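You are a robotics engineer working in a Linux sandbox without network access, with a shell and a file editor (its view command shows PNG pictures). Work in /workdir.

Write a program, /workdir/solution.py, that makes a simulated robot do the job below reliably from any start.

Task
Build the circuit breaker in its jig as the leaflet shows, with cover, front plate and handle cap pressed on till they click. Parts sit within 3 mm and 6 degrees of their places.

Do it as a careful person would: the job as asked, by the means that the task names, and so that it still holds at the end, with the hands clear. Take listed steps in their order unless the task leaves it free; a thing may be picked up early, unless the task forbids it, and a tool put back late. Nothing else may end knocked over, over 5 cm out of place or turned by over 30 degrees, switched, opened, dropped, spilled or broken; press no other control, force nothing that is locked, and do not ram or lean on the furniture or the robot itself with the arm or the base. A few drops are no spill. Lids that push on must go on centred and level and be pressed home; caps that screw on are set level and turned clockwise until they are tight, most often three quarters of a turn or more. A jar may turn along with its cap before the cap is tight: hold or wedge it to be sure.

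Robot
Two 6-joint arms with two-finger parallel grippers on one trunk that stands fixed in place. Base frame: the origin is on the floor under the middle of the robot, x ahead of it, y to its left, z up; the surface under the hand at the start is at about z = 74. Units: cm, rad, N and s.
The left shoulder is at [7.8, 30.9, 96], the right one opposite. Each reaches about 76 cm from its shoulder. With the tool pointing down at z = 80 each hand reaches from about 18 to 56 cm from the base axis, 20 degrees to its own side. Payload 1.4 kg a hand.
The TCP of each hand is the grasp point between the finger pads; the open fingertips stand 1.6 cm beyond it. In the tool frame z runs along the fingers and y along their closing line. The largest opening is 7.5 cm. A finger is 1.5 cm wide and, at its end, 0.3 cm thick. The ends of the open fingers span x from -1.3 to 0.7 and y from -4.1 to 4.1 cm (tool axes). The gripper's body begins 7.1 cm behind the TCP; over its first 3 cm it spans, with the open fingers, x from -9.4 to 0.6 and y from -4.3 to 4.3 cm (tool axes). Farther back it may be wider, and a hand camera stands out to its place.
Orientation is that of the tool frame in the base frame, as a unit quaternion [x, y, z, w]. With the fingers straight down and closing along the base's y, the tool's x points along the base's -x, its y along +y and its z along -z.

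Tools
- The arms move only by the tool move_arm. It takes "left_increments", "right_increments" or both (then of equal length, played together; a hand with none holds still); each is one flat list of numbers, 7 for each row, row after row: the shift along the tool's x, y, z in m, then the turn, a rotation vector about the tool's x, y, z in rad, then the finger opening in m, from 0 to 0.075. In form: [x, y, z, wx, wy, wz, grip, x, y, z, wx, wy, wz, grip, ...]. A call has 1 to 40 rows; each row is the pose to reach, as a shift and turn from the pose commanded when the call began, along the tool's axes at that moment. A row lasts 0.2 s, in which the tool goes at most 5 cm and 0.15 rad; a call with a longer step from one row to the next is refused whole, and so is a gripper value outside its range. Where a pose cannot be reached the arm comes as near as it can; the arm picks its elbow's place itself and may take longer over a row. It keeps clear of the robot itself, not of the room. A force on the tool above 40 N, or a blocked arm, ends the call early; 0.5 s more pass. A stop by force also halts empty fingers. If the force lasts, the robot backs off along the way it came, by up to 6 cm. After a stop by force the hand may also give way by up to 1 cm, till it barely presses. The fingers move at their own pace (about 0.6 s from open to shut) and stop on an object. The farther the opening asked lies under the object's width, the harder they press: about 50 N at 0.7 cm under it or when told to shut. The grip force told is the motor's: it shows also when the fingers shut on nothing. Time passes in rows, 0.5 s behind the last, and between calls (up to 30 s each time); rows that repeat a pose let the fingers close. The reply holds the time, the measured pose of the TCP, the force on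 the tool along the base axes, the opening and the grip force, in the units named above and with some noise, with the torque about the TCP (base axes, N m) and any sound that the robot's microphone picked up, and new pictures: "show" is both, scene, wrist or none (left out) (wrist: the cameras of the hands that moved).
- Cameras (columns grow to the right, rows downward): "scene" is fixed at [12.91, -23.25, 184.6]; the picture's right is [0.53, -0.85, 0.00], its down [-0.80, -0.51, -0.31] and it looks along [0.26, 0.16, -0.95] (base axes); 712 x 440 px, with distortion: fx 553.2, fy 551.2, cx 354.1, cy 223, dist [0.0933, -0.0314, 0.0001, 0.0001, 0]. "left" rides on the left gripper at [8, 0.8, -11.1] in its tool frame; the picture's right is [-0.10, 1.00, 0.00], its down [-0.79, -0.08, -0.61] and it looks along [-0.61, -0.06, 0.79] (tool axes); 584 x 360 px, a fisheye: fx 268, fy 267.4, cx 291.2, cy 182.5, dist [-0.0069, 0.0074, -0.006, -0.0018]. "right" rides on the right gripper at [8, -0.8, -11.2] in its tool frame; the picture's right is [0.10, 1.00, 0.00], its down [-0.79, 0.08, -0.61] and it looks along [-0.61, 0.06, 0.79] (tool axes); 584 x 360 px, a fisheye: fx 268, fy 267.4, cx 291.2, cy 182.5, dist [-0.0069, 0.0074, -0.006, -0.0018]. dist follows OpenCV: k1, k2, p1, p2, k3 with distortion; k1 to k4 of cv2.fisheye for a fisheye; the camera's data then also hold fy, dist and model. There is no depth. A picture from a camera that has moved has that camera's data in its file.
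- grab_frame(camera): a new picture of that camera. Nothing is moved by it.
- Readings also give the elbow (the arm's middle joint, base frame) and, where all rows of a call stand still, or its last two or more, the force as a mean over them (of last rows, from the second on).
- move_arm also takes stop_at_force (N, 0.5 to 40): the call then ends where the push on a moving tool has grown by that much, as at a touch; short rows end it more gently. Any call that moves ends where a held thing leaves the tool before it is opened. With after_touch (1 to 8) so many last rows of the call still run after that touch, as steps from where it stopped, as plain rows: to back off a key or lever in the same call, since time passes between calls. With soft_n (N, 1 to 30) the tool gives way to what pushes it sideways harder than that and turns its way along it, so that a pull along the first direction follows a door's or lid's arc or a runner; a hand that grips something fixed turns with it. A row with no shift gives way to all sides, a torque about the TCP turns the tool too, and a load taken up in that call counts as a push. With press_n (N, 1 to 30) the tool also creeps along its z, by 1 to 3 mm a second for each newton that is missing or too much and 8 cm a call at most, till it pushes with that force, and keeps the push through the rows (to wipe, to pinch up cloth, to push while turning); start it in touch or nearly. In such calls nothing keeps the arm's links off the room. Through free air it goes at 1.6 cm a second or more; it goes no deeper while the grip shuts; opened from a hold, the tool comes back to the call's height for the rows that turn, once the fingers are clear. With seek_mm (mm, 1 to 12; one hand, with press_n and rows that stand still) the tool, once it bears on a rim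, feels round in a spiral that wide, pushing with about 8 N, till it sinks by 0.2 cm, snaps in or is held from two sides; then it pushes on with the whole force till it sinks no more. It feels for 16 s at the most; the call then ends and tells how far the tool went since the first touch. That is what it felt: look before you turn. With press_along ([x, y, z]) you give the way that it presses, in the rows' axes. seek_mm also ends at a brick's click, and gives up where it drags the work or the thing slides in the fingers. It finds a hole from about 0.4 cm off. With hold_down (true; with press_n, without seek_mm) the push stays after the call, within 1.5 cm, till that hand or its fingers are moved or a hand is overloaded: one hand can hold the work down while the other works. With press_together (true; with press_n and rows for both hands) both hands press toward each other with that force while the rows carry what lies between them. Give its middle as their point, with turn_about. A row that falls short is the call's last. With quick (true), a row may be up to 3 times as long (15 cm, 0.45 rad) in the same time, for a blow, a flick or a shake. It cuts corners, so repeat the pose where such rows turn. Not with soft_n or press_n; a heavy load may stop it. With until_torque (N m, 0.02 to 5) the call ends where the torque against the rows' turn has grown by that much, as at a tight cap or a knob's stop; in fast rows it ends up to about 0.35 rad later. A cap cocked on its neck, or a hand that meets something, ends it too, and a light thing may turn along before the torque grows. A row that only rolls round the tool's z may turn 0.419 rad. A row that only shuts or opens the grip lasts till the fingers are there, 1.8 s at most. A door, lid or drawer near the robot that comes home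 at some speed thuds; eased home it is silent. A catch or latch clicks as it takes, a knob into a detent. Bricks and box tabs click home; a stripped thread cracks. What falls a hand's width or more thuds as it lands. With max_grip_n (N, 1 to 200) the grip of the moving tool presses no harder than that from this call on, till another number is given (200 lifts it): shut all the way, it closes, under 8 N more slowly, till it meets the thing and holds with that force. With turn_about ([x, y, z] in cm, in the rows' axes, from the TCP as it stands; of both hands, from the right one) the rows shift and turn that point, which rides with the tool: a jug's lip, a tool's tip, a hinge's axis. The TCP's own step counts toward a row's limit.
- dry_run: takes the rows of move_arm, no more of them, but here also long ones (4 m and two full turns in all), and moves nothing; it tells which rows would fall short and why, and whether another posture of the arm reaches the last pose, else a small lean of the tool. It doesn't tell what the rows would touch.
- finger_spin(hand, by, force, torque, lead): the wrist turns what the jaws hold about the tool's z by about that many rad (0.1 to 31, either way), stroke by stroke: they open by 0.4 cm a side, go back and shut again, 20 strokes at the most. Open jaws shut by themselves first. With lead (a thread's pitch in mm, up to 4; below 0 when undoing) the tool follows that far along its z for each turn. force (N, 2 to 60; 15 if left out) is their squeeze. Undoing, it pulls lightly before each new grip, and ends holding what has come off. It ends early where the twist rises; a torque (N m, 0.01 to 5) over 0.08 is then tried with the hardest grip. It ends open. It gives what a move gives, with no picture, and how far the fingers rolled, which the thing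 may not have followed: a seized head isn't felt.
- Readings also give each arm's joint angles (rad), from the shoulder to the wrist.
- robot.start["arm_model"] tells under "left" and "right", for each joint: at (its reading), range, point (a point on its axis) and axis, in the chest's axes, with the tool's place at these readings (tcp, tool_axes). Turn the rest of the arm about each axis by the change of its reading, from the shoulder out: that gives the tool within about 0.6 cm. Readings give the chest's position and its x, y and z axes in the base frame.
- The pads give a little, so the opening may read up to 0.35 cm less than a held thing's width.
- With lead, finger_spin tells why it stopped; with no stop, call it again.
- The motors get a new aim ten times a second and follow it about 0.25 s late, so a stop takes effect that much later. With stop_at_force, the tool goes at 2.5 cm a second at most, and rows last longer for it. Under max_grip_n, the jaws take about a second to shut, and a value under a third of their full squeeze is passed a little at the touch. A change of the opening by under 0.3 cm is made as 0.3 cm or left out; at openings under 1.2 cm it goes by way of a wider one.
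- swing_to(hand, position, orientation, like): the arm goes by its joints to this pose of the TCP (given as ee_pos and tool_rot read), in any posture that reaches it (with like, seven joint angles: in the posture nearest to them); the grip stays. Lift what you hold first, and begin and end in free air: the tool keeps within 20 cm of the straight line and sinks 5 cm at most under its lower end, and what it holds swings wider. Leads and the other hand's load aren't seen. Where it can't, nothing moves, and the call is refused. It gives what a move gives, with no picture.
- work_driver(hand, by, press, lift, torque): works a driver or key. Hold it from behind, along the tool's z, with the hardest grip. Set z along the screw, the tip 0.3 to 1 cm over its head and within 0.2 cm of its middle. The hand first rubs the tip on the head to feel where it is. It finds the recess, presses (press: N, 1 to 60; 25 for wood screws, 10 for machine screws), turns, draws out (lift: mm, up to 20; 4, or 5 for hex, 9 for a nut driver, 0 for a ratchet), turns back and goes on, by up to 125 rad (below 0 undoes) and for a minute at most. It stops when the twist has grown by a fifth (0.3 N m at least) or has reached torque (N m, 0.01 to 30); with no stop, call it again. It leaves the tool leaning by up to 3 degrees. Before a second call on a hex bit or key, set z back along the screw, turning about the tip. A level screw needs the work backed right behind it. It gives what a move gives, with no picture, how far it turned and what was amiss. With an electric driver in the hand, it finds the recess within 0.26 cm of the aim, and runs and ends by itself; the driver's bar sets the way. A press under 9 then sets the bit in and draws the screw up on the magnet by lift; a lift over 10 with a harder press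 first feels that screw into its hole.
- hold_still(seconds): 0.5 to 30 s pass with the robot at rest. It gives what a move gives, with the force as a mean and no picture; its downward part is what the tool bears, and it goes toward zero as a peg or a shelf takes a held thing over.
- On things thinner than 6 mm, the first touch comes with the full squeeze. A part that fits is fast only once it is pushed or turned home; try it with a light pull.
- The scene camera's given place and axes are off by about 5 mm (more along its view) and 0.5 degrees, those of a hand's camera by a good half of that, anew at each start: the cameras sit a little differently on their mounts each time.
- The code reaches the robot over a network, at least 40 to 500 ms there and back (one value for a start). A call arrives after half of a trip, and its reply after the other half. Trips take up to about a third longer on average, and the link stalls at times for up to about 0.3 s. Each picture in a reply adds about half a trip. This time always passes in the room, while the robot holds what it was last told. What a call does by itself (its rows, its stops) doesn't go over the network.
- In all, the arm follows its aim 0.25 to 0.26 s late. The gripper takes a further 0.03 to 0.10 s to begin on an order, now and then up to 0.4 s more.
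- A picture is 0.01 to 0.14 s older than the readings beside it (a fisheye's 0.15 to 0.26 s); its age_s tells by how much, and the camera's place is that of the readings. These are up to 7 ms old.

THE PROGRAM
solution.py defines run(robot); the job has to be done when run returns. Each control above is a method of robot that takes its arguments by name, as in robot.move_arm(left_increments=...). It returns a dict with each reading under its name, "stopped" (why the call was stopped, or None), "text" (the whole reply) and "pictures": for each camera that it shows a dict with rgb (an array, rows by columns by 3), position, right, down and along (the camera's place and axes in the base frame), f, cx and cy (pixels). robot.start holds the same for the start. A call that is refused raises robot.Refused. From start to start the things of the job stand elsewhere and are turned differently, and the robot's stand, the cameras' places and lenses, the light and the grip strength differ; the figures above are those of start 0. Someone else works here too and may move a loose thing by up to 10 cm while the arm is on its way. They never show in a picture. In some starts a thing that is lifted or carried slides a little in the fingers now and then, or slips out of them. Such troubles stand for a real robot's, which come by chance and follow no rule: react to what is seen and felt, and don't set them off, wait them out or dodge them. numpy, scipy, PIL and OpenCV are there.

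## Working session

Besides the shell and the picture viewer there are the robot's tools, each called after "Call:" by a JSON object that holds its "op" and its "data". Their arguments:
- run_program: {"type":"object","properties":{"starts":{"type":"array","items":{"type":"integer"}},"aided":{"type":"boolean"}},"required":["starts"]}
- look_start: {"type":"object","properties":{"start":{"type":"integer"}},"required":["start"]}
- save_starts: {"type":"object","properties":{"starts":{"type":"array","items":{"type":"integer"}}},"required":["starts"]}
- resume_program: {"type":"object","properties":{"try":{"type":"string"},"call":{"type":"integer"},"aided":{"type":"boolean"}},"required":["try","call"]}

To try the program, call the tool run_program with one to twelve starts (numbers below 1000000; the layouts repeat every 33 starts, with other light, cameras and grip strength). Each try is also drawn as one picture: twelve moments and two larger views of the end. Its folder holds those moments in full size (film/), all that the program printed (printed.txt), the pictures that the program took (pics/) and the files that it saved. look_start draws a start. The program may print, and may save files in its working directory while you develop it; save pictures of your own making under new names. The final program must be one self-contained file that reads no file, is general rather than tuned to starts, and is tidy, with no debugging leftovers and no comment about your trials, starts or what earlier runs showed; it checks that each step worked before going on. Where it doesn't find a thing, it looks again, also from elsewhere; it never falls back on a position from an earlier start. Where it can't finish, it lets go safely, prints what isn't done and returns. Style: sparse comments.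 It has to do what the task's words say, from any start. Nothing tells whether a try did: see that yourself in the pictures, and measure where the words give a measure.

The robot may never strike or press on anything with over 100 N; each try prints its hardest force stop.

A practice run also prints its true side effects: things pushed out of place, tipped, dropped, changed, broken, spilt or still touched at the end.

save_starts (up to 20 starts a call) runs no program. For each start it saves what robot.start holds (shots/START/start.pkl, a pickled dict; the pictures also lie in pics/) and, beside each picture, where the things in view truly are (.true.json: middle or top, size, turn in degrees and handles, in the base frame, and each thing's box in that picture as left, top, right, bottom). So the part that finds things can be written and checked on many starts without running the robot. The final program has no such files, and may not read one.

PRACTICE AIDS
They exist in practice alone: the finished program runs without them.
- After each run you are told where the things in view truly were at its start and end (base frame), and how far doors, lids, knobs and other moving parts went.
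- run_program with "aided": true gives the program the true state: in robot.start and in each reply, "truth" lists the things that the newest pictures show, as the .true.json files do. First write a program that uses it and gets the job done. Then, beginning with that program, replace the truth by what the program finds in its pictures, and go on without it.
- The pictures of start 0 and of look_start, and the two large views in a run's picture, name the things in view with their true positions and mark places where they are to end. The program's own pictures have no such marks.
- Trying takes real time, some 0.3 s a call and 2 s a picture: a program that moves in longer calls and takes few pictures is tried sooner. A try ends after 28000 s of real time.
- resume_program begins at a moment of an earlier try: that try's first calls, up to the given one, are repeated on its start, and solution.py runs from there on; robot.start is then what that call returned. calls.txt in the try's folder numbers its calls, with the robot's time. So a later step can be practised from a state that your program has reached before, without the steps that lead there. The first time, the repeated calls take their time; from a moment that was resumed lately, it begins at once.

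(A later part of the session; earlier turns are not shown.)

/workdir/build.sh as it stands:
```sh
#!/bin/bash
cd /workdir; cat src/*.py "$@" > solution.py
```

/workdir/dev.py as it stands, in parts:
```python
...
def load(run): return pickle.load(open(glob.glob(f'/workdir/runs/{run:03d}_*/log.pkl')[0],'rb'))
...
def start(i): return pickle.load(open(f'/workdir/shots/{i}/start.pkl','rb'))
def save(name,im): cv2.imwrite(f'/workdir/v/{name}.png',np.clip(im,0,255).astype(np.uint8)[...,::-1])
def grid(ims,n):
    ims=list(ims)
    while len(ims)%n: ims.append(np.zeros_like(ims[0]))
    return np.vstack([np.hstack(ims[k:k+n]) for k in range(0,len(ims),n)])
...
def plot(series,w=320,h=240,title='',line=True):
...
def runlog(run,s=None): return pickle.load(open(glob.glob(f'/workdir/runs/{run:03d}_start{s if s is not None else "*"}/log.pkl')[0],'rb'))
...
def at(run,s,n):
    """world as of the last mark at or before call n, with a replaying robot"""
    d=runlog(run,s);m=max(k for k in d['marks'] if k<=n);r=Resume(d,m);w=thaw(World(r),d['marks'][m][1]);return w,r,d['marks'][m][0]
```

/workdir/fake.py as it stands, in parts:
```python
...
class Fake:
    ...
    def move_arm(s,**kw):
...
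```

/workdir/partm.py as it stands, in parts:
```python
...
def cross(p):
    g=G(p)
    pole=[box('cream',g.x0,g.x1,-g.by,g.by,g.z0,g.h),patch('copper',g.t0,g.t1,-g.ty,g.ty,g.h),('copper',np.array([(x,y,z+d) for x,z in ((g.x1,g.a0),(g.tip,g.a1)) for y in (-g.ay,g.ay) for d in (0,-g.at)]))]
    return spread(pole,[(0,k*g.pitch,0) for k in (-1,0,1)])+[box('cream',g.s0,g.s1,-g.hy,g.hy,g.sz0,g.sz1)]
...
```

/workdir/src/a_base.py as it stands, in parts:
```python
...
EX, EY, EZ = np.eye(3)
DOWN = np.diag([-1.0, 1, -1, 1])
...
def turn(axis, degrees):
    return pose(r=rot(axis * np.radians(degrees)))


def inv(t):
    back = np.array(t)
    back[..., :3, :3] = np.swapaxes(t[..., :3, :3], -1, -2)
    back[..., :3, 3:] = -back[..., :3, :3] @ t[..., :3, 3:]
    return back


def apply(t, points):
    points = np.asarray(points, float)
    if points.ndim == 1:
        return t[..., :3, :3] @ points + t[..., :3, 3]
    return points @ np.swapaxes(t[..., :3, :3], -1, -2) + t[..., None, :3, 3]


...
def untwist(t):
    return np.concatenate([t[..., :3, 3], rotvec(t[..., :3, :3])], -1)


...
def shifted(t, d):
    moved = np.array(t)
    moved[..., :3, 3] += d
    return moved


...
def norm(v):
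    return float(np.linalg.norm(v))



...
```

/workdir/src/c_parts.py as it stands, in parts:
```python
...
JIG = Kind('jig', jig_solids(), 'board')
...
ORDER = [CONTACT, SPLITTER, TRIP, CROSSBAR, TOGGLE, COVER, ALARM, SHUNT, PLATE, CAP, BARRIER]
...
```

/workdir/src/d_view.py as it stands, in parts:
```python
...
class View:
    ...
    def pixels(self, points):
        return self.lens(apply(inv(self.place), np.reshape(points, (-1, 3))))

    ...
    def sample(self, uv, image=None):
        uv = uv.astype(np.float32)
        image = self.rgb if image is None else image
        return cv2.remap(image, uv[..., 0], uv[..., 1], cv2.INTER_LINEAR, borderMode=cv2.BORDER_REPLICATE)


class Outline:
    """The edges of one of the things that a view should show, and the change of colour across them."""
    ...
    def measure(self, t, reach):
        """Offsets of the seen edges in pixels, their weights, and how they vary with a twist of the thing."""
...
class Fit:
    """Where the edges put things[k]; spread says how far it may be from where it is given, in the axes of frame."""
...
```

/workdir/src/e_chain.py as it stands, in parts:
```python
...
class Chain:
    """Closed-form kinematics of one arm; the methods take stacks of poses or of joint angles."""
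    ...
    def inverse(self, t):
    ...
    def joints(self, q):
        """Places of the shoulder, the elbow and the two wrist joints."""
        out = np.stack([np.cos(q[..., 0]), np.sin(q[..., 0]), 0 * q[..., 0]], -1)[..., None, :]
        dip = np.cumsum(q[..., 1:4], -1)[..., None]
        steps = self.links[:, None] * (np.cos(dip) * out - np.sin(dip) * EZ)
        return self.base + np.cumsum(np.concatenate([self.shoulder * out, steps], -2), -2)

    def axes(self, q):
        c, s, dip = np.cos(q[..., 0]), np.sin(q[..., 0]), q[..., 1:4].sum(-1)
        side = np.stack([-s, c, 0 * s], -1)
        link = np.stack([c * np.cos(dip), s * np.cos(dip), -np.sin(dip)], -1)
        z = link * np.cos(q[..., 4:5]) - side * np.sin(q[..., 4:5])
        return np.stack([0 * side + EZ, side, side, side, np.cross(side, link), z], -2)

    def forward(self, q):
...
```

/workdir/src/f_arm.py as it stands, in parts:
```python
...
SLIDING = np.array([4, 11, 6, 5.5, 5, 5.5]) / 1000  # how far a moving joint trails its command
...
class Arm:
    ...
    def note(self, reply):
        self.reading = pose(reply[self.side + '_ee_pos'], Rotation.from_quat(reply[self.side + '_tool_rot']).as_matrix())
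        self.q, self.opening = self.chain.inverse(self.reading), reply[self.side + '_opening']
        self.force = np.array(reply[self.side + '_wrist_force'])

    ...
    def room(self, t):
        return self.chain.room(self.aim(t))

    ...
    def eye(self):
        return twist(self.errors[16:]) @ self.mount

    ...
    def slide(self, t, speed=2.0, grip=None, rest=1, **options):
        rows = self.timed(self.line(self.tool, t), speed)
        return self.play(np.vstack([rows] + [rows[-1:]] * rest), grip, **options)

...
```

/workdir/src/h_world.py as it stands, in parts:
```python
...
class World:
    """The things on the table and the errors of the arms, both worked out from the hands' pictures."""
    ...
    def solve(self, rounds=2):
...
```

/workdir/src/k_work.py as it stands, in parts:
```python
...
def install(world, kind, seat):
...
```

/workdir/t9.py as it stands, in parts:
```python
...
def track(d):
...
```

View /workdir/v/a.png

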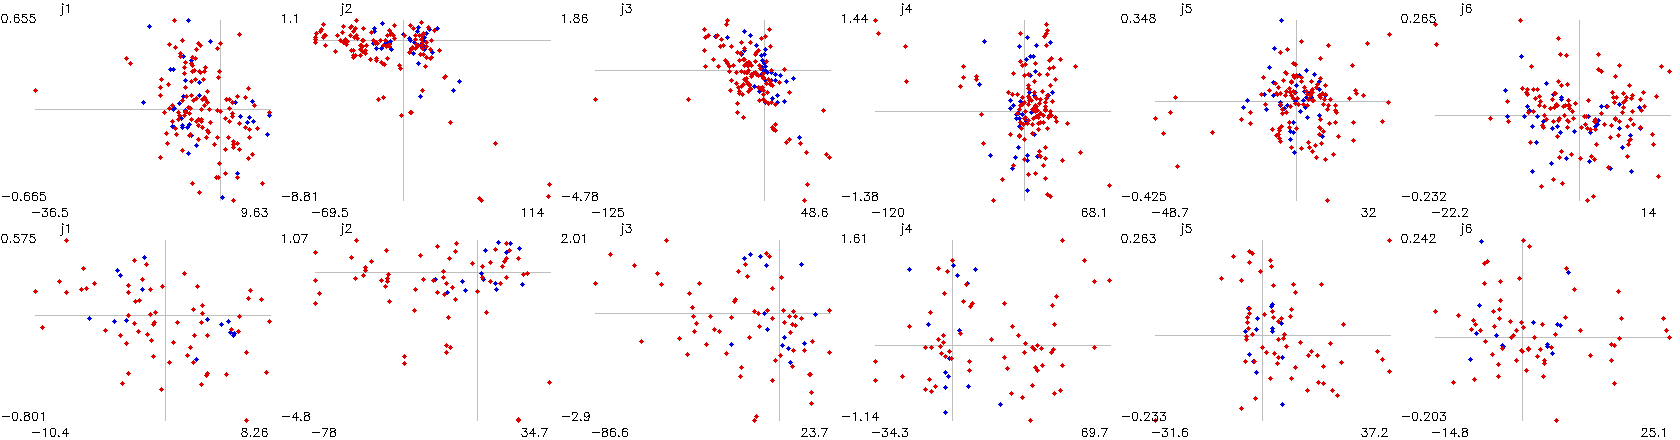

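```bash
cd /workdir && export OMP_NUM_THREADS=1 OPENBLAS_NUM_THREADS=1; cat > t10.py <<'E'
from dev import *
import dev,copy
dev.LOUD=False
def harvest(run,s):
    """replays a run; returns all Fit problems"""
    out=[];F0=Fit.__init__
    def F(self,view,things,k,*a,**kw):
        F0(self,view,things,k,*a,**kw);things=list(things);v=copy.copy(view)
        out.append(dict(view=v,things=things,k=k,place=self.place,score=self.score,n=r.n,caller=sys._getframe(1).f_code.co_name))
    Fit.__init__=F
    try:
        for m in sorted(runlog(run,s)['marks']):
            w,r,tag=at(run,s,m);kind=[k for k in ORDER if k.name==tag[0]][0]
            try: install(w,kind,kind.seats[tag[1]])
            except (Trouble,SystemExit,AssertionError) as e: print('end',tag,e)
    finally: Fit.__init__=F0
    return out
def bias(f,gamma=1):
    v=copy.copy(f['view']);things=list(f['things']);things[f['k']]=things[f['k']][0],f['place']
    raw=v.rgb;v.rgb=(np.maximum(raw,0)/150)**gamma*150
    ol=Outline(v,things,f['k']);off,w,J=ol.measure(f['place'],2)
    uv=v.pixels(apply(f['place'],ol.marks));a,b=[v.sample((uv+ol.across*(off[:,None]+s))[None],raw)[0].sum(1) for s in(-2,2)]
    c=(b-a)/(a+b);A=np.c_[J,c];x=np.zeros(7)
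    for _ in range(6):
        ww=w/(1+((off-A@x)/.6)**2)**2;x=np.linalg.solve(A.T@(ww[:,None]*A)+1e-3*np.eye(7),A.T@(ww*off))
    return x[6],np.sqrt((ww*(off-A@x)**2).sum()/ww.sum())
if __name__=='__main__':
  for s in (15,26):
    H=harvest(12,s)
    for name,shape in [('jig',JIG.shape)]+[(k.name,k.shape) for k in ORDER[:3]]:
        for side in('left','right'):
            F=[f for f in H if f['things'][f['k']][0] is shape and f['score']>.6 and f['view'].arm.side==side][:10]
            if F: print(s,name,side,len(F),[np.mean([bias(f,g) for f in F],0) for g in(1,1.5,2.2)])
E
python t10.py
```

```text
15 jig right 10 [array([-0.111,  0.269]), array([0.137, 0.264]), array([0.424, 0.257])]
15 fixed contact left 4 [array([-0.197,  0.218]), array([0.428, 0.226]), array([0.908, 0.241])]
15 fixed contact right 10 [array([-0.082,  0.239]), array([0.338, 0.253]), array([0.848, 0.256])]
15 splitter pack left 2 [array([-0.263,  0.248]), array([0.306, 0.24 ]), array([1.227, 0.238])]
15 splitter pack right 10 [array([-0.252,  0.26 ]), array([0.135, 0.26 ]), array([0.605, 0.257])]
15 trip unit right 9 [array([-0.207,  0.244]), array([0.136, 0.249]), array([0.552, 0.251])]
end ('splitter pack', 1) no free way for the left hand
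26 jig right 10 [array([-0.064,  0.276]), array([0.201, 0.27 ]), array([0.519, 0.26 ])]
26 fixed contact right 10 [array([-0.007,  0.244]), array([0.431, 0.247]), array([0.927, 0.249])]
26 splitter pack left 1 [array([-0.044,  0.246]), array([1.367, 0.227]), array([2.37 , 0.212])]
26 splitter pack right 4 [array([-0.278,  0.265]), array([0.14 , 0.264]), array([0.497, 0.259])]
```

```bash
cd /workdir && export OMP_NUM_THREADS=1 OPENBLAS_NUM_THREADS=1; cat x1.py; cat shots/*/pics/*.true.json | grep -o '"name": "[a-z ]*"' | sort | uniq -c; cat > t11.py <<'E'
from t9 import *
for f in sorted(glob.glob('runs/01[012]_*')):
    d=pickle.load(open(f+'/log.pkl','rb'));O=[o for o in track(d) if o['n']<36]
    for h in('left','right'):
        L=np.array([o['lag'] for o in O if o['h']==h]);F=np.array([o['F'] for o in O if o['h']==h])
        print(f[5:],h[0],(np.abs(L).mean(0)*1000).round(0),(np.abs(L).max(0)*1000).round(0),F.std(0).round(1),end=' | ')
    print()
E
python t11.py
```

```text
import pickle
def run(robot):
    rng=np.random.default_rng(0);log=[];last=robot.start
    def read(h): return pose(last[h+'_ee_pos'],Rotation.from_quat(last[h+'_tool_rot']).as_matrix())
    ch={h:Chain(robot.start,h) for h in ('left','right')};cmd={h:read(h) for h in ch}
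    def go(h,q,g=7.5,hold=2,tag='',n=None):
        nonlocal last
        q0=ch[h].inverse(cmd[h])[0];n=n or int(np.abs(q-q0).max()/.05)+1;rows=[]
        for k in list(range(1,n+1))+[n]*hold:
            d=untwist(inv(cmd[h])@ch[h].forward(q0+(q-q0)*k/n));rows+=[*(d[:3]/100),*d[3:],g/100]
        last=robot.move_arm(**{h+'_increments':[float(x) for x in rows]});cmd[h]=ch[h].forward(q)
        log.append(dict(h=h,q=q,read=read(h),tag=tag,r={k:v for k,v in last.items() if k!='pictures'}))
    def snap(h,tag):
        r=robot.grab_frame(camera=h);log.append(dict(h=h,tag=tag,pictures=r['pictures'],read=read(h),opening=last[h+'_opening']))
    down=pose(r=np.diag([-1.,1,-1]))
    for h,p in (('left',(35,50,88)),('right',(42,-15,90))):
        q0=ch[h].inverse(shifted(down,p))[0];go(h,q0,tag='to');q=q0.copy()
        for k in range(45):
            q=np.clip(q+rng.normal(size=6)*[.002,.005,.012][k%3],q0-.04,q0+.04);go(h,q,tag='rand',hold=[0,2][k%2])
        go(h,q,tag='still')
        for a in (.03,-.02,.013,-.009,.006,-.004,.002,0): go(h,q0+a,tag='dither',hold=0)
    for h,p in (('left',(36,52,80)),('right',(42,-56,80))):
        go(h,ch[h].inverse(shifted(down,np.add(p,(0,0,10))))[0]);q0=ch[h].inverse(shifted(down,p))[0]
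        for g in (7.5,6,4.5,3,2,1,0):
            go(h,q0,g,hold=4);snap(h,'finger')
    pickle.dump(log,open('log.pkl','wb'))
    120 "name": "alarm switch"
    120 "name": "contact crossbar"
    360 "name": "fixed contact"
    360 "name": "phase barrier"
    120 "name": "shunt release"
    360 "name": "splitter pack"
    120 "name": "toggle mechanism"
    360 "name": "trip unit"
010_start13 l [ 3. 11.  7.  7.  4.  5.] [10. 15. 16. 14.  6. 11.] [2.3 1.7 0.6] | 010_start13 r [ 5. 15. 15.  6.  4.  7.] [11. 25. 36. 20.  7. 10.] [3.5 1.3 0.9] | 
010_start2 l [ 2. 11.  8.  7.  3.  5.] [ 5. 19. 16. 15.  6.  9.] [1.8 2.  0.8] | 010_start2 r [ 4. 11.  7.  5.  3.  7.] [ 6. 17. 16. 14.  5. 13.] [2.8 1.3 0.7] | 
010_start31 l [ 3. 14.  9.  5.  3.  7.] [ 5. 20. 20. 10.  6. 12.] [2.3 1.7 0.5] | 010_start31 r [ 5. 12. 12.  6.  4.  5.] [ 7. 17. 19. 16.  6.  8.] [2.  1.1 0.9] | 
011_start15 l [ 6. 15. 11.  6.  6.  7.] [ 8. 19. 26. 13.  9. 12.] [2.  1.7 0.8] | 011_start15 r [ 6. 12.  9.  5.  4.  5.] [10. 25. 14.  9.  7.  8.] [3.  1.5 0.7] | 
011_start20 l [ 4. 10.  6.  8.  4.  5.] [ 9. 17. 14. 16.  7.  8.] [2.9 1.9 0.5] | 011_start20 r [ 4. 13.  9.  5.  2.  6.] [ 7. 21. 20.  8.  6. 12.] [3.3 1.8 1.1] | 
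011_start23 l [ 5. 12.  6.  5.  5.  6.] [ 7. 17. 12. 10.  7. 10.] [2.1 1.9 0.9] | 011_start23 r [ 5. 13.  9.  6.  4.  5.] [ 8. 19. 22. 13.  7.  7.] [2.4 1.3 1. ] | 
011_start26 l [ 5. 13. 12.  7.  4.  5.] [ 9. 20. 23. 20.  8. 12.] [2.8 2.7 0.9] | 011_start26 r [ 4. 13. 10.  8.  3.  6.] [ 7. 24. 25. 14.  6.  8.] [2.8 1.3 0.9] | 
011_start32 l [ 5. 15. 10.  7.  4.  8.] [ 6. 18. 17. 14.  7. 14.] [2.6 2.3 0.8] | 011_start32 r [ 4. 14. 14.  7.  4.  4.] [ 8. 22. 30. 11.  7. 10.] [2.5 1.5 0.9] | 
011_start5 l [ 3. 13. 12.  7.  6.  6.] [ 6. 23. 30. 18. 10. 13.] [1.8 2.3 1. ] | 011_start5 r [5. 9. 9. 6. 2. 7.] [ 7. 13. 23. 13.  5. 13.] [3.6 1.4 1.3] | 
011_start7 l [5. 8. 7. 8. 3. 5.] [ 7. 12. 12. 16.  7.  8.] [1.8 1.9 0.9] | 011_start7 r [ 5. 15. 13. 10.  2.  5.] [ 8. 19. 20. 13.  7.  9.] [2.8 1.6 0.8] | 
011_start9 l [ 6. 12.  9.  5.  5.  5.] [ 9. 18. 19. 12.  9.  9.] [2.5 1.6 1.3] | 011_start9 r [ 5. 11.  8.  5.  4.  5.] [10. 21. 29. 19.  7.  9.] [3.4 1.7 0.8] | 
012_start15 l [ 5. 13.  9.  6.  6.  5.] [ 9. 26. 36. 10. 10.  9.] [2.  2.2 0.8] | 012_start15 r [ 6. 12. 10.  8.  3.  6.] [10. 21. 44. 25. 11.  9.] [3.2 1.1 0.9] | 
012_start26 l [ 4. 10.  9.  6.  4.  6.] [ 6. 20. 22. 21.  6.  9.] [2.2 2.5 1.2] | 012_start26 r [ 3. 14.  9.  6.  3.  5.] [ 6. 22. 21. 10.  6. 10.] [2.8 1.  1.1] | 
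```

```bash
cd /workdir && export OMP_NUM_THREADS=1 OPENBLAS_NUM_THREADS=1; cat > t11.py <<'E'
from dev import *
L=load(9);ch=Chain(start(37),'right');E=[l for l in L if l['h']=='right' and l['tag'] in('to','rand','still','dither')]
c=np.array([l['q'] for l in E]);q=np.array([ch.inverse(l['read']) for l in E]);n=np.arange(len(E))
save('a',grid([plot([(n,(c[:,j]-c[0,j])*1000),(n,(q[:,j]-c[0,j])*1000)],w=800,h=300,title=f'j{j+1}') for j in range(6)],2))
E
python t11.py
```

```text
(no output)
```

View /workdir/v/a.png

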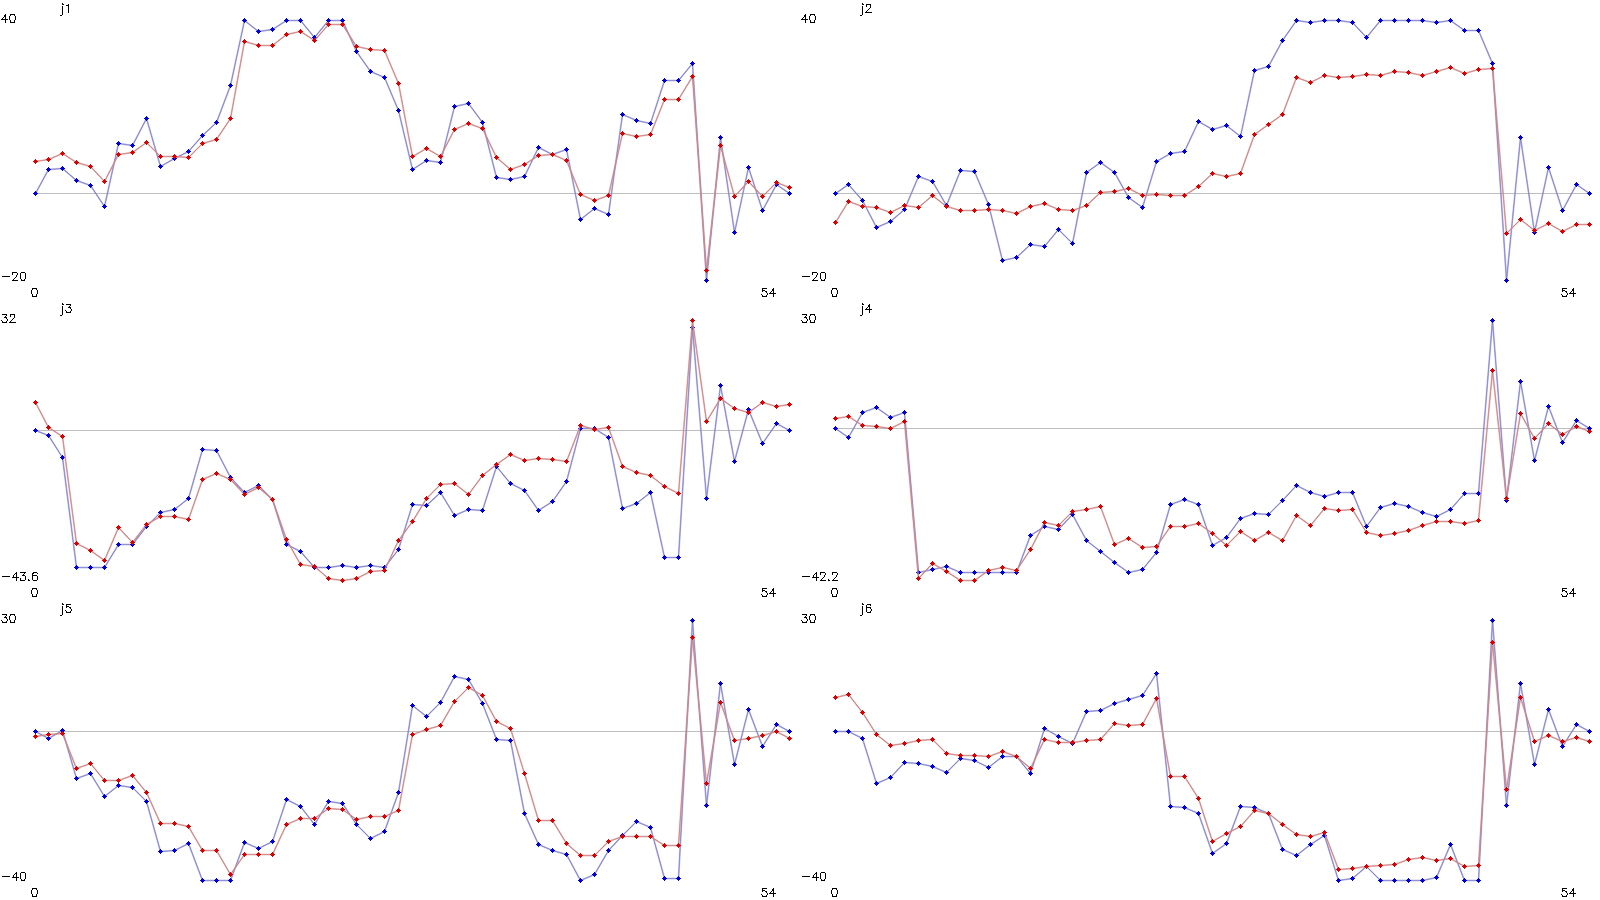

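```bash
cd /workdir && cat > x4.py <<'E'


def run(robot):
    world=World(robot);rng=np.random.default_rng(1);R=[]
    def send(arm,C,**o):
        origin=inv(arm.chain.forward(arm.q+arm.lag));rows=[]
        for c in C:
            d=untwist(origin@arm.chain.forward(c));rows+=[*d[:3]/100,*d[3:],arm.grip/100]
        r=robot.move_arm(**{arm.side+'_increments':[float(v) for v in rows]},**o);arm.note(r);arm.lag=C[-1]-arm.q if not r['stopped'] else 0*arm.q;return r
    def jac(arm,p):
        J=arm.chain.joints(arm.q);return np.cross(arm.chain.axes(arm.q),p-np.vstack([arm.chain.base,J,J[-1]])).T
    P={'B1':[-20,0],'B2':[16,-13,10,-7,4,0],'B3':[-20,-20,-12,-6,-2,0],'B4':[-16,-16,0,0]}
    arm=world.arms[1];foot=np.array([0,0,3.5])
    for k in range(20):
        lean=[0,0,20,35][k%4];g=shifted(turn(EZ,0)@turn(EY,-lean)@DOWN@turn(EZ,[0,-80,0,0][k%4]),(rng.uniform(36,46)+lean*.3,rng.uniform(-22,-10),90))
        if arm.room(g)<.05: g=shifted(g,(-4,0,0))
        arm.slide(shifted(g,(*rng.normal(size=2),3)),3,grip=1.5);arm.slide(shifted(g,EZ*.6),1);arm.slide(g,1)
        target=apply(g,foot);how=['A','B1','B2','B3','B4'][k//4];E=[]
        for it in range(7):
            p=apply(arm.tool,foot);e=target-p;E.append(e)
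            if it==6: break
            dq=np.zeros(6);dq[3:5]=np.linalg.solve(jac(arm,p)[:2,3:5],e[:2]);m=np.array([0,0,0,1,1,0.])
            if how=='A':
                c=arm.q+np.where(np.abs(dq)>.001,np.where(arm.lag*dq>0,arm.lag,np.sign(dq)*SLIDING)+dq,arm.lag);send(arm,[c,c])
            else:
                if it==0: s=m*np.array([0,0,0,-1,1,0]);c=arm.q+np.where(m>0,s*SLIDING*(how!='B2'),arm.lag)
                c=c+dq;send(arm,[c+s*a/1000 for a in P[how]])
        p0=apply(arm.tool,foot);J=jac(arm,p0)
        if k%2:
            c=arm.q+arm.lag;c[1]=arm.q[1]+.35/-J[2,1]+SLIDING[1];send(arm,[c,c]);d=apply(arm.tool,foot)-p0;dev=d-J[:,1]*d[2]/J[2,1]
        else:
            arm.slide(shifted(arm.tool,-EZ*.35),.15);d=dev=apply(arm.tool,foot)-p0
        print(how,lean,' '.join('%.2f'%norm(e[:2]) for e in E),'z%.2f'%E[-1][2],'j2' if k%2 else 'sl',dev[:2],'dz%.2f'%d[2])
    c=arm.q+arm.lag
    g=shifted(DOWN,(30,-62,84));arm.slide(shifted(g,EZ*10),3,grip=0);TAP.extra['pic']=1
E
./build.sh x4.py devlog.py
```

```text
(no output)
```

Call:
{"op": "run_program", "data": {"starts": [26,15]}}

```text
start 26: the program ran to its end; ended at 333 s after 201 calls; force stops 0; side effects: none; picture: runs/013_start26/film.png
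truly, at the start (base frame, cm): fixed contact middle [43.0, 1.6, 75.7], turned -83.0 degrees; splitter pack middle [43.6, -25.3, 76.0], turned -141.0 degrees; trip unit middle [51.9, -22.1, 76.2], turned -95.0 degrees; fixed contact middle [39.8, 8.8, 75.7], turned 19.0 degrees; splitter pack middle [45.6, 6.7, 76.0], turned 169.0 degrees; trip unit middle [43.8, -33.1, 76.2], turned 44.0 degrees; fixed contact middle [25.5, -12.3, 75.7], turned -149.0 degrees; splitter pack middle [52.7, 8.9, 76.0], turned -17.0 degrees; trip unit middle [32.6, -54.3, 76.2], turned 172.0 degrees; contact crossbar middle [29.8, 5.7, 75.3], turned -23.0 degrees; toggle mechanism middle [36.8, 32.5, 77.8], turned -116.0 degrees; alarm switch middle [39.6, -49.1, 75.1], turned -170.0 degrees; shunt release middle [52.6, -45.2, 75.1], turned 95.0 degrees; phase barrier middle [36.1, 24.0, 77.3], turned 0.0 degrees; phase barrier middle [38.7, 24.0, 77.3], turned 0.0 degrees; phase barrier middle [41.3, 24.0, 77.3], turned 0.0 degrees
truly, at the end (base frame, cm): fixed contact middle [43.0, 1.6, 75.7], turned -83.0 degrees; splitter pack middle [43.6, -25.3, 76.0], turned -141.0 degrees; trip unit middle [51.9, -22.1, 76.2], turned -95.0 degrees; fixed contact middle [39.8, 8.8, 75.7], turned 19.0 degrees; splitter pack middle [45.6, 6.7, 76.0], turned 169.0 degrees; trip unit middle [43.8, -33.1, 76.2], turned 44.0 degrees; fixed contact middle [25.5, -12.3, 75.7], turned -149.0 degrees; splitter pack middle [52.7, 8.9, 76.0], turned -17.0 degrees; trip unit middle [32.6, -54.3, 76.2], turned 172.0 degrees; contact crossbar middle [29.8, 5.7, 75.3], turned -23.0 degrees; toggle mechanism middle [36.8, 32.5, 77.8], turned -116.0 degrees; alarm switch middle [39.6, -49.1, 75.1], turned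 -170.0 degrees; shunt release middle [52.6, -45.2, 75.1], turned 95.0 degrees; phase barrier middle [36.1, 24.0, 77.3], turned 0.0 degrees; phase barrier middle [38.7, 24.0, 77.3], turned 0.0 degrees; phase barrier middle [41.3, 24.0, 77.3], turned 0.0 degrees
A 0 0.13 0.15 0.15 0.22 0.17 0.10 0.15 z0.13 sl [0.15 0.07] dz-0.20
A 0 0.06 0.11 0.07 0.08 0.10 0.08 0.07 z0.32 j2 [-0.02 -0.02] dz-0.15
A 20 0.08 0.07 0.17 0.09 0.08 0.14 0.09 z0.38 sl [ 0.08 -0.02] dz-0.43
A 35 0.17 0.02 0.03 0.05 0.03 0.03 0.03 z0.28 j2 [0.02 0.12] dz-0.48
B1 0 0.20 0.05 0.07 0.12 0.03 0.12 0.05 z0.18 sl [0.11 0.06] dz-0.38
B1 0 0.13 0.04 0.06 0.09 0.14 0.02 0.02 z-0.09 j2 [ 0.03 -0.05] dz-0.04
B1 20 0.16 0.27 0.13 0.11 0.09 0.15 0.05 z0.57 sl [-0.1  -0.03] dz-0.31
B1 35 0.06 0.02 0.12 0.07 0.04 0.04 0.19 z0.25 j2 [0.12 0.05] dz0.04
B2 0 0.07 0.42 0.20 0.16 0.19 0.15 0.09 z-0.02 sl [-0.25 -0.12] dz-0.80
B2 0 0.16 0.15 0.08 0.19 0.05 0.18 0.11 z0.36 j2 [-0.02 -0.05] dz-0.20
B2 20 0.33 0.02 0.11 0.10 0.11 0.10 0.13 z-0.11 sl [0.18 0.06] dz-0.37
B2 35 0.17 0.26 0.06 0.02 0.07 0.16 0.05 z-0.02 j2 [0.09 0.05] dz0.04
B3 0 0.05 0.34 0.09 0.01 0.24 0.19 0.13 z0.32 sl [ 0.11 -0.03] dz-0.38
B3 0 0.08 0.20 0.20 0.20 0.31 0.06 0.17 z0.45 j2 [ 0.02 -0.05] dz-0.39
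B3 20 0.31 0.02 0.02 0.13 0.04 0.15 0.16 z0.07 sl [-0.04  0.18] dz-0.55
B3 35 0.10 0.18 0.05 0.06 0.05 0.07 0.17 z0.44 j2 [0.1  0.03] dz-0.10
B4 0 0.27 0.27 0.16 0.06 0.08 0.10 0.13 z0.52 sl [0.26 0.07] dz-0.23
B4 0 0.12 0.20 0.20 0.03 0.09 0.07 0.05 z0.01 j2 [0.03 0.13] dz-0.06
B4 20 0.08 0.12 0.12 0.04 0.10 0.07 0.17 z0.12 sl [0.11 0.01] dz-0.12
B4 35 0.17 0.20 0.03 0.19 0.08 0.05 0.09 z0.58 j2 [0.19 0.06] dz-0.27
calls 201 pictures 0 real 194 cpu 1

start 15: the program ran to its end; ended at 346 s after 201 calls; force stops 0; side effects: none; picture: runs/013_start15/film.png
truly, at the start (base frame, cm): fixed contact middle [39.4, 1.5, 75.7], turned -110.0 degrees; splitter pack middle [52.7, -4.3, 76.0], turned -162.0 degrees; trip unit middle [41.4, -47.7, 76.2], turned 64.0 degrees; fixed contact middle [45.8, 28.0, 75.7], turned -145.0 degrees; splitter pack middle [64.9, 6.0, 76.0], turned 57.0 degrees; trip unit middle [54.9, -19.3, 76.2], turned -50.0 degrees; fixed contact middle [52.5, 9.0, 75.7], turned 155.0 degrees; splitter pack middle [28.4, -6.5, 76.0], turned -158.0 degrees; trip unit middle [47.1, -29.9, 76.2], turned -77.0 degrees; contact crossbar middle [28.2, 2.2, 75.3], turned -146.0 degrees; toggle mechanism middle [46.8, -0.4, 77.8], turned 162.0 degrees; alarm switch middle [54.7, -27.1, 75.1], turned 32.0 degrees; shunt release middle [38.0, -57.6, 75.1], turned -155.0 degrees; phase barrier middle [36.1, 19.0, 77.3], turned 0.0 degrees; phase barrier middle [38.7, 19.0, 77.3], turned 0.0 degrees; phase barrier middle [41.3, 19.0, 77.3], turned 0.0 degrees
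truly, at the end (base frame, cm): fixed contact middle [39.4, 1.5, 75.7], turned -110.0 degrees; splitter pack middle [52.7, -4.3, 76.0], turned -162.0 degrees; trip unit middle [41.4, -47.7, 76.2], turned 64.0 degrees; fixed contact middle [45.8, 28.0, 75.7], turned -145.0 degrees; splitter pack middle [64.9, 6.0, 76.0], turned 57.0 degrees; trip unit middle [54.9, -19.3, 76.2], turned -50.0 degrees; fixed contact middle [52.5, 9.0, 75.7], turned 155.0 degrees; splitter pack middle [28.4, -6.5, 76.0], turned -158.0 degrees; trip unit middle [47.1, -29.9, 76.2], turned -77.0 degrees; contact crossbar middle [28.2, 2.2, 75.3], turned -146.0 degrees; toggle mechanism middle [46.8, -0.4, 77.8], turned 162.0 degrees; alarm switch middle [54.7, -27.1, 75.1], turned 32.0 degrees; shunt release middle [38.0, -57.6, 75.1], turned -155.0 degrees; phase barrier middle [36.1, 19.0, 77.3], turned 0.0 degrees; phase barrier middle [38.7, 19.0, 77.3], turned 0.0 degrees; phase barrier middle [41.3, 19.0, 77.3], turned 0.0 degrees
A 0 0.27 0.28 0.08 0.22 0.15 0.10 0.13 z0.47 sl [0.08 0.06] dz-0.12
A 0 0.15 0.10 0.11 0.12 0.05 0.12 0.05 z0.25 j2 [0.04 0.02] dz-0.43
A 20 0.13 0.40 0.14 0.05 0.07 0.06 0.01 z0.31 sl [ 0.03 -0.01] dz-0.33
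A 35 0.03 0.04 0.05 0.05 0.02 0.01 0.01 z0.25 j2 [0.09 0.06] dz-0.42
B1 0 0.03 0.07 0.12 0.10 0.21 0.04 0.16 z0.38 sl [0.03 0.07] dz-0.29
B1 0 0.23 0.11 0.20 0.13 0.22 0.07 0.05 z0.14 j2 [ 0.06 -0.03] dz-0.41
B1 20 0.08 0.17 0.13 0.05 0.04 0.06 0.03 z0.37 sl [-0.08 -0.08] dz-0.55
B1 35 0.11 0.09 0.05 0.17 0.06 0.05 0.05 z0.06 j2 [ 0.03 -0.05] dz-0.04
B2 0 0.09 0.09 0.18 0.05 0.19 0.11 0.11 z0.16 sl [-0.03 -0.  ] dz-0.54
B2 0 0.09 0.04 0.09 0.05 0.14 0.04 0.04 z0.02 j2 [-0.12 -0.05] dz-0.24
B2 20 0.09 0.19 0.09 0.22 0.07 0.06 0.14 z0.53 sl [-0.07 -0.08] dz-0.67
B2 35 0.19 0.24 0.24 0.18 0.15 0.15 0.13 z0.19 j2 [-0.01 -0.  ] dz-0.17
B3 0 0.15 0.24 0.05 0.11 0.03 0.18 0.03 z0.24 sl [-0.07 -0.09] dz-0.46
B3 0 0.43 0.45 0.11 0.12 0.13 0.17 0.20 z-1.26 j2 [0.06 0.02] dz-0.08
B3 20 0.01 0.35 0.07 0.09 0.06 0.14 0.09 z0.33 sl [0.07 0.04] dz-0.55
B3 35 0.15 0.11 0.08 0.10 0.07 0.15 0.13 z0.49 j2 [ 0.07 -0.07] dz-0.57
B4 0 0.08 0.09 0.22 0.09 0.08 0.12 0.08 z0.35 sl [0.27 0.1 ] dz-0.16
B4 0 0.14 0.18 0.06 0.06 0.10 0.07 0.12 z-0.25 j2 [-0.01 -0.05] dz-0.05
B4 20 0.16 0.10 0.22 0.14 0.22 0.25 0.28 z-0.20 sl [0.12 0.01] dz-0.12
B4 35 0.28 0.13 0.17 0.14 0.05 0.22 0.04 z0.44 j2 [0.1  0.04] dz-0.11
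calls 201 pictures 0 real 202 cpu 1
```

```bash
cd /workdir && export OMP_NUM_THREADS=1 OPENBLAS_NUM_THREADS=1; cat > t11.py <<'E'
from t9 import *
d=runlog(13,15);O=track(d)
np.set_printoptions(precision=0,suppress=True,linewidth=170,sign=' ')
for k in (4,8,13,16):
    print('case',k);o0=O[k*10+2];j0=np.array(d['log'][k*10+2][2]['right_joint angles'])[[0,1,3,4,5,6]]
    for o in O[k*10+1:k*10+10]:
        r=d['log'][o['n']-1][2];j=np.array(r['right_joint angles'])[[0,1,3,4,5,6]]
        print('c',(o['q']+o['lag']-o0['q'])*1000,' q',(o['q']-o0['q'])*1000,' read',(j-j0)*1000,r['right_ee_pos'],r['right_wrist_force'],r['time_s'])
E
python t11.py
```

```text
case 4
c [ -3.  -1. -12.  20.  -6.   2.]  q [ -2. -11. -20.  25.  -2.  -8.]  read [ -2. -12. -17.  23.   0.  -7.] [37.36, -17.24, 90.79] [-0.2, 0.9, 1.2] 64.2
c [  5.  13.   0.   1.   4.   2.]  q [ 0.  0.  0.  0.  0.  0.]  read [ 0.  0.  0.  0.  0.  0.] [37.32, -17.2, 89.94] [-0.6, 0.1, 2.0] 65.3
c [ 5. 13.  0. -0.  2.  2.]  q [ 1.  4. -1. -0. -3.  1.]  read [ 0.  4.  0.  0. -2.  0.] [37.29, -17.13, 89.84] [0.3, 0.1, 1.3] 66.3
c [ 5. 13.  0. -2.  5.  2.]  q [ 3.  7. -2. -3. -1.  1.]  read [ 2.  5.  0. -3.  0.  0.] [37.36, -17.05, 89.75] [2.0, -0.1, 1.3] 67.4
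c [  5.  13.   0.   1.  10.   2.]  q [ 2.  8. -0.  0.  4.  0.]  read [ 2.  7.  0. -1.  5.  0.] [37.27, -17.2, 89.7] [-0.6, -1.1, -0.1] 68.5
c [ 5. 13.  0. -3.  9.  2.]  q [ 2.  7.  0.  3.  7.  1.]  read [ 2.  7.  0.  4.  7.  0.] [37.2, -17.27, 89.71] [-1.4, -0.2, 0.4] 69.5
c [  5.  13.   0. -10.   6.   2.]  q [ 2.  7.  1. -4.  5.  0.]  read [ 2.  7.  0. -3.  5.  0.] [37.34, -17.19, 89.68] [-1.0, -0.2, 0.6] 70.6
c [  5.  13.   0. -11.   4.   2.]  q [  1.   6.   4. -13.   1.   1.]  read [  0.   7.   2. -10.   2.   2.] [37.48, -17.14, 89.62] [1.8, 0.5, 0.3] 71.7
c [  6.  19.  14. -26.   4.   2.]  q [  3.   9.  11. -26.   2.   1.]  read [  2.   7.  14. -28.   4.   2.] [37.5, -17.07, 89.33] [0.1, -0.2, 0.4] 73.8
case 8
c [  3. -10. -21.  19.  -1.  14.]  q [ -1.   5. -31.  27.   4.   9.]  read [  0.   5. -28.  24.   6.   8.] [42.3, -12.67, 90.45] [3.4, 0.8, -0.3] 123.7
c [  4. -14.   3.  -4.  -2.  -3.]  q [ 0.  0.  0.  0.  0.  0.]  read [ 0.  0.  0.  0.  0.  0.] [42.15, -12.67, 89.9] [3.1, 1.4, -0.2] 124.8
c [  4. -14.   3.  -1.   4.  -3.]  q [-0. -6.  6. -5.  4. -4.]  read [ 0. -5.  5. -4.  6. -4.] [42.18, -12.76, 89.96] [2.2, 0.7, 0.7] 126.7
c [  4. -14.   3.  -4.   1.  -3.]  q [-1. -6.  6. -1. -2. -5.]  read [ 0. -5.  5.  0.  0. -6.] [42.07, -12.74, 89.98] [-3.3, -1.8, -1.4] 128.6
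c [  4. -14.   3. -10.   2.  -3.]  q [ 1. -6.  1. -4.  4. -3.]  read [ 2. -5.  0. -2.  6. -4.] [42.25, -12.66, 90.1] [2.8, 0.7, -0.1] 130.5
c [  4. -14.   3.  -8.   3.  -3.]  q [ -1.  -6.   7. -16.   2.  -3.]  read [  0.  -5.   7. -14.   4.  -4.] [42.38, -12.65, 89.91] [2.7, 0.8, 0.1] 132.3
c [  4. -14.   3.  -2.   1.  -3.]  q [ -0.  -6.  11. -10.   4.  -2.]  read [ 0. -5. 10. -9.  4. -4.] [42.16, -12.77, 89.86] [2.7, 0.7, 0.6] 134.2
c [  4. -14.   3.  -5.  -2.  -3.]  q [  1.  -8.  15. -16.  -1.  -3.]  read [  2.  -5.  10. -11.   0.  -4.] [42.15, -12.61, 89.84] [1.6, 0.1, -1.2] 136.1
c [  4.   0.  29. -32.  -2.  -3.]  q [  2.  -7.  34. -36.  -1.  -2.]  read [  2.  -5.  31. -33.   0.  -4.] [42.12, -12.61, 89.3] [1.1, 0.2, 0.3] 138.1
case 13
c [  68. -100.  109.  -77.  -14. -473.]  q [-0.  1. -2.  7. -1. 49.]  read [ 0.  0. -3.  9.  0. 47.] [37.42, -12.61, 91.44] [4.4, 1.0, -0.2] 220.8
c [  76. -135.  214. -177.  -32. -745.]  q [ 0.  0.  0.  0.  0.  0.]  read [ 0.  0.  0.  0.  0.  0.] [37.72, -12.63, 91.39] [3.5, 1.0, -0.6] 222.5
c [  77. -135.  214. -184.  -39. -744.]  q [-0. -5.  9. -8. -4. -0.]  read [ 0. -6.  9. -7. -6. -4.] [37.65, -12.6, 91.34] [2.2, -0.7, -0.6] 224.4
c [  80. -134.  213. -194.  -51. -741.]  q [ -0.  -6.  10. -24. -12.  -3.]  read [  0.  -6.   9. -21. -13.  -4.] [37.9, -12.29, 91.25] [1.8, -1.3, -2.0] 226.5
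c [  80. -135.  215. -199.  -48. -741.]  q [ -0.  -5.   9. -24. -12.  -0.]  read [  0.  -6.   9. -21. -13.  -4.] [37.9, -12.28, 91.26] [3.2, -0.1, 0.0] 227.3
c [  80. -137.  217. -203.  -43. -740.]  q [  0.  -6.  10. -24. -12.  -0.]  read [  0.  -6.   9. -21. -13.  -4.] [37.89, -12.28, 91.26] [2.8, -0.3, -0.8] 228.2
c [  80. -138.  218. -209.  -39. -740.]  q [ -0.  -5.   9. -18. -10.  -2.]  read [  0.  -6.   9. -16. -11.  -4.] [37.82, -12.38, 91.27] [2.7, 0.0, -0.6] 230.0
c [  81. -138.  219. -215.  -40. -739.]  q [ -1.  -4.   7. -28.  -8.  -3.]  read [  0.  -6.   9. -30.  -6.  -4.] [38.11, -12.27, 91.26] [3.3, 0.0, 0.1] 231.9
c [  89. -106.  223. -227.  -17. -732.]  q [ -0.  -5.  10. -34.  -6.  -3.]  read [  0.  -4.   9. -33.  -6.  -4.] [38.14, -12.26, 91.18] [1.5, -0.9, 1.0] 233.0
case 16
c [ 200.  304. -534.  150.  -42. -605.]  q [  2.  -1. -28.  23.   3.  -6.]  read [  2.  -2. -26.  21.   3.  -7.] [44.47, -18.66, 90.61] [0.4, 0.3, 1.8] 276.4
c [ 200.  311. -522.  142.  -47. -588.]  q [ 0.  0.  0.  0.  0.  0.]  read [ 0.  0.  0.  0.  0.  0.] [44.31, -18.68, 89.92] [-0.1, 0.1, 1.0] 277.4
c [ 200.  307. -515.  132.  -40. -588.]  q [-1.  3.  0. -2. -1.  1.]  read [-2.  3.  0. -4.  0.  0.] [44.33, -18.7, 89.78] [-0.3, 1.1, 0.8] 278.9
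c [ 200.  309. -518.  134.  -44. -588.]  q [-2.  9. -2.  6. -7.  2.]  read [-2.  8. -3.  5. -6.  2.] [44.18, -18.67, 89.65] [-3.2, -0.8, 0.2] 280.4
c [ 201.  308. -517.  127.  -48. -587.]  q [-1. 12. -6. -1. -1.  3.]  read [-2. 10. -5. -4.  0.  3.] [44.44, -18.66, 89.61] [-1.8, -0.6, -0.6] 281.8
c [ 201.  310. -520.  132.  -50. -587.]  q [ -2.  13. -10.   2.  -5.   4.]  read [-3. 12. -8.  0. -6.  3.] [44.45, -18.62, 89.65] [-5.0, -1.5, -1.6] 283.3
c [ 200.  310. -520.  135.  -49. -588.]  q [ -2.  14. -11.   4. -12.   2.]  read [ -2.  12.  -8.   1. -11.   3.] [44.38, -18.53, 89.66] [-1.1, -0.5, -0.3] 284.8
c [ 200.  308. -516.  130.  -44. -587.]  q [-2. 12. -8.  5. -5.  2.]  read [-3. 12. -8.  3. -6.  3.] [44.34, -18.69, 89.65] [-2.3, -0.5, -0.5] 286.2
c [ 202.  318. -517.  130.  -38. -586.]  q [-3. 15. -8. -7. -6.  1.]  read [-2. 14. -5. -9. -6.  3.] [44.58, -18.6, 89.49] [0.6, 0.7, 0.7] 288.3
```

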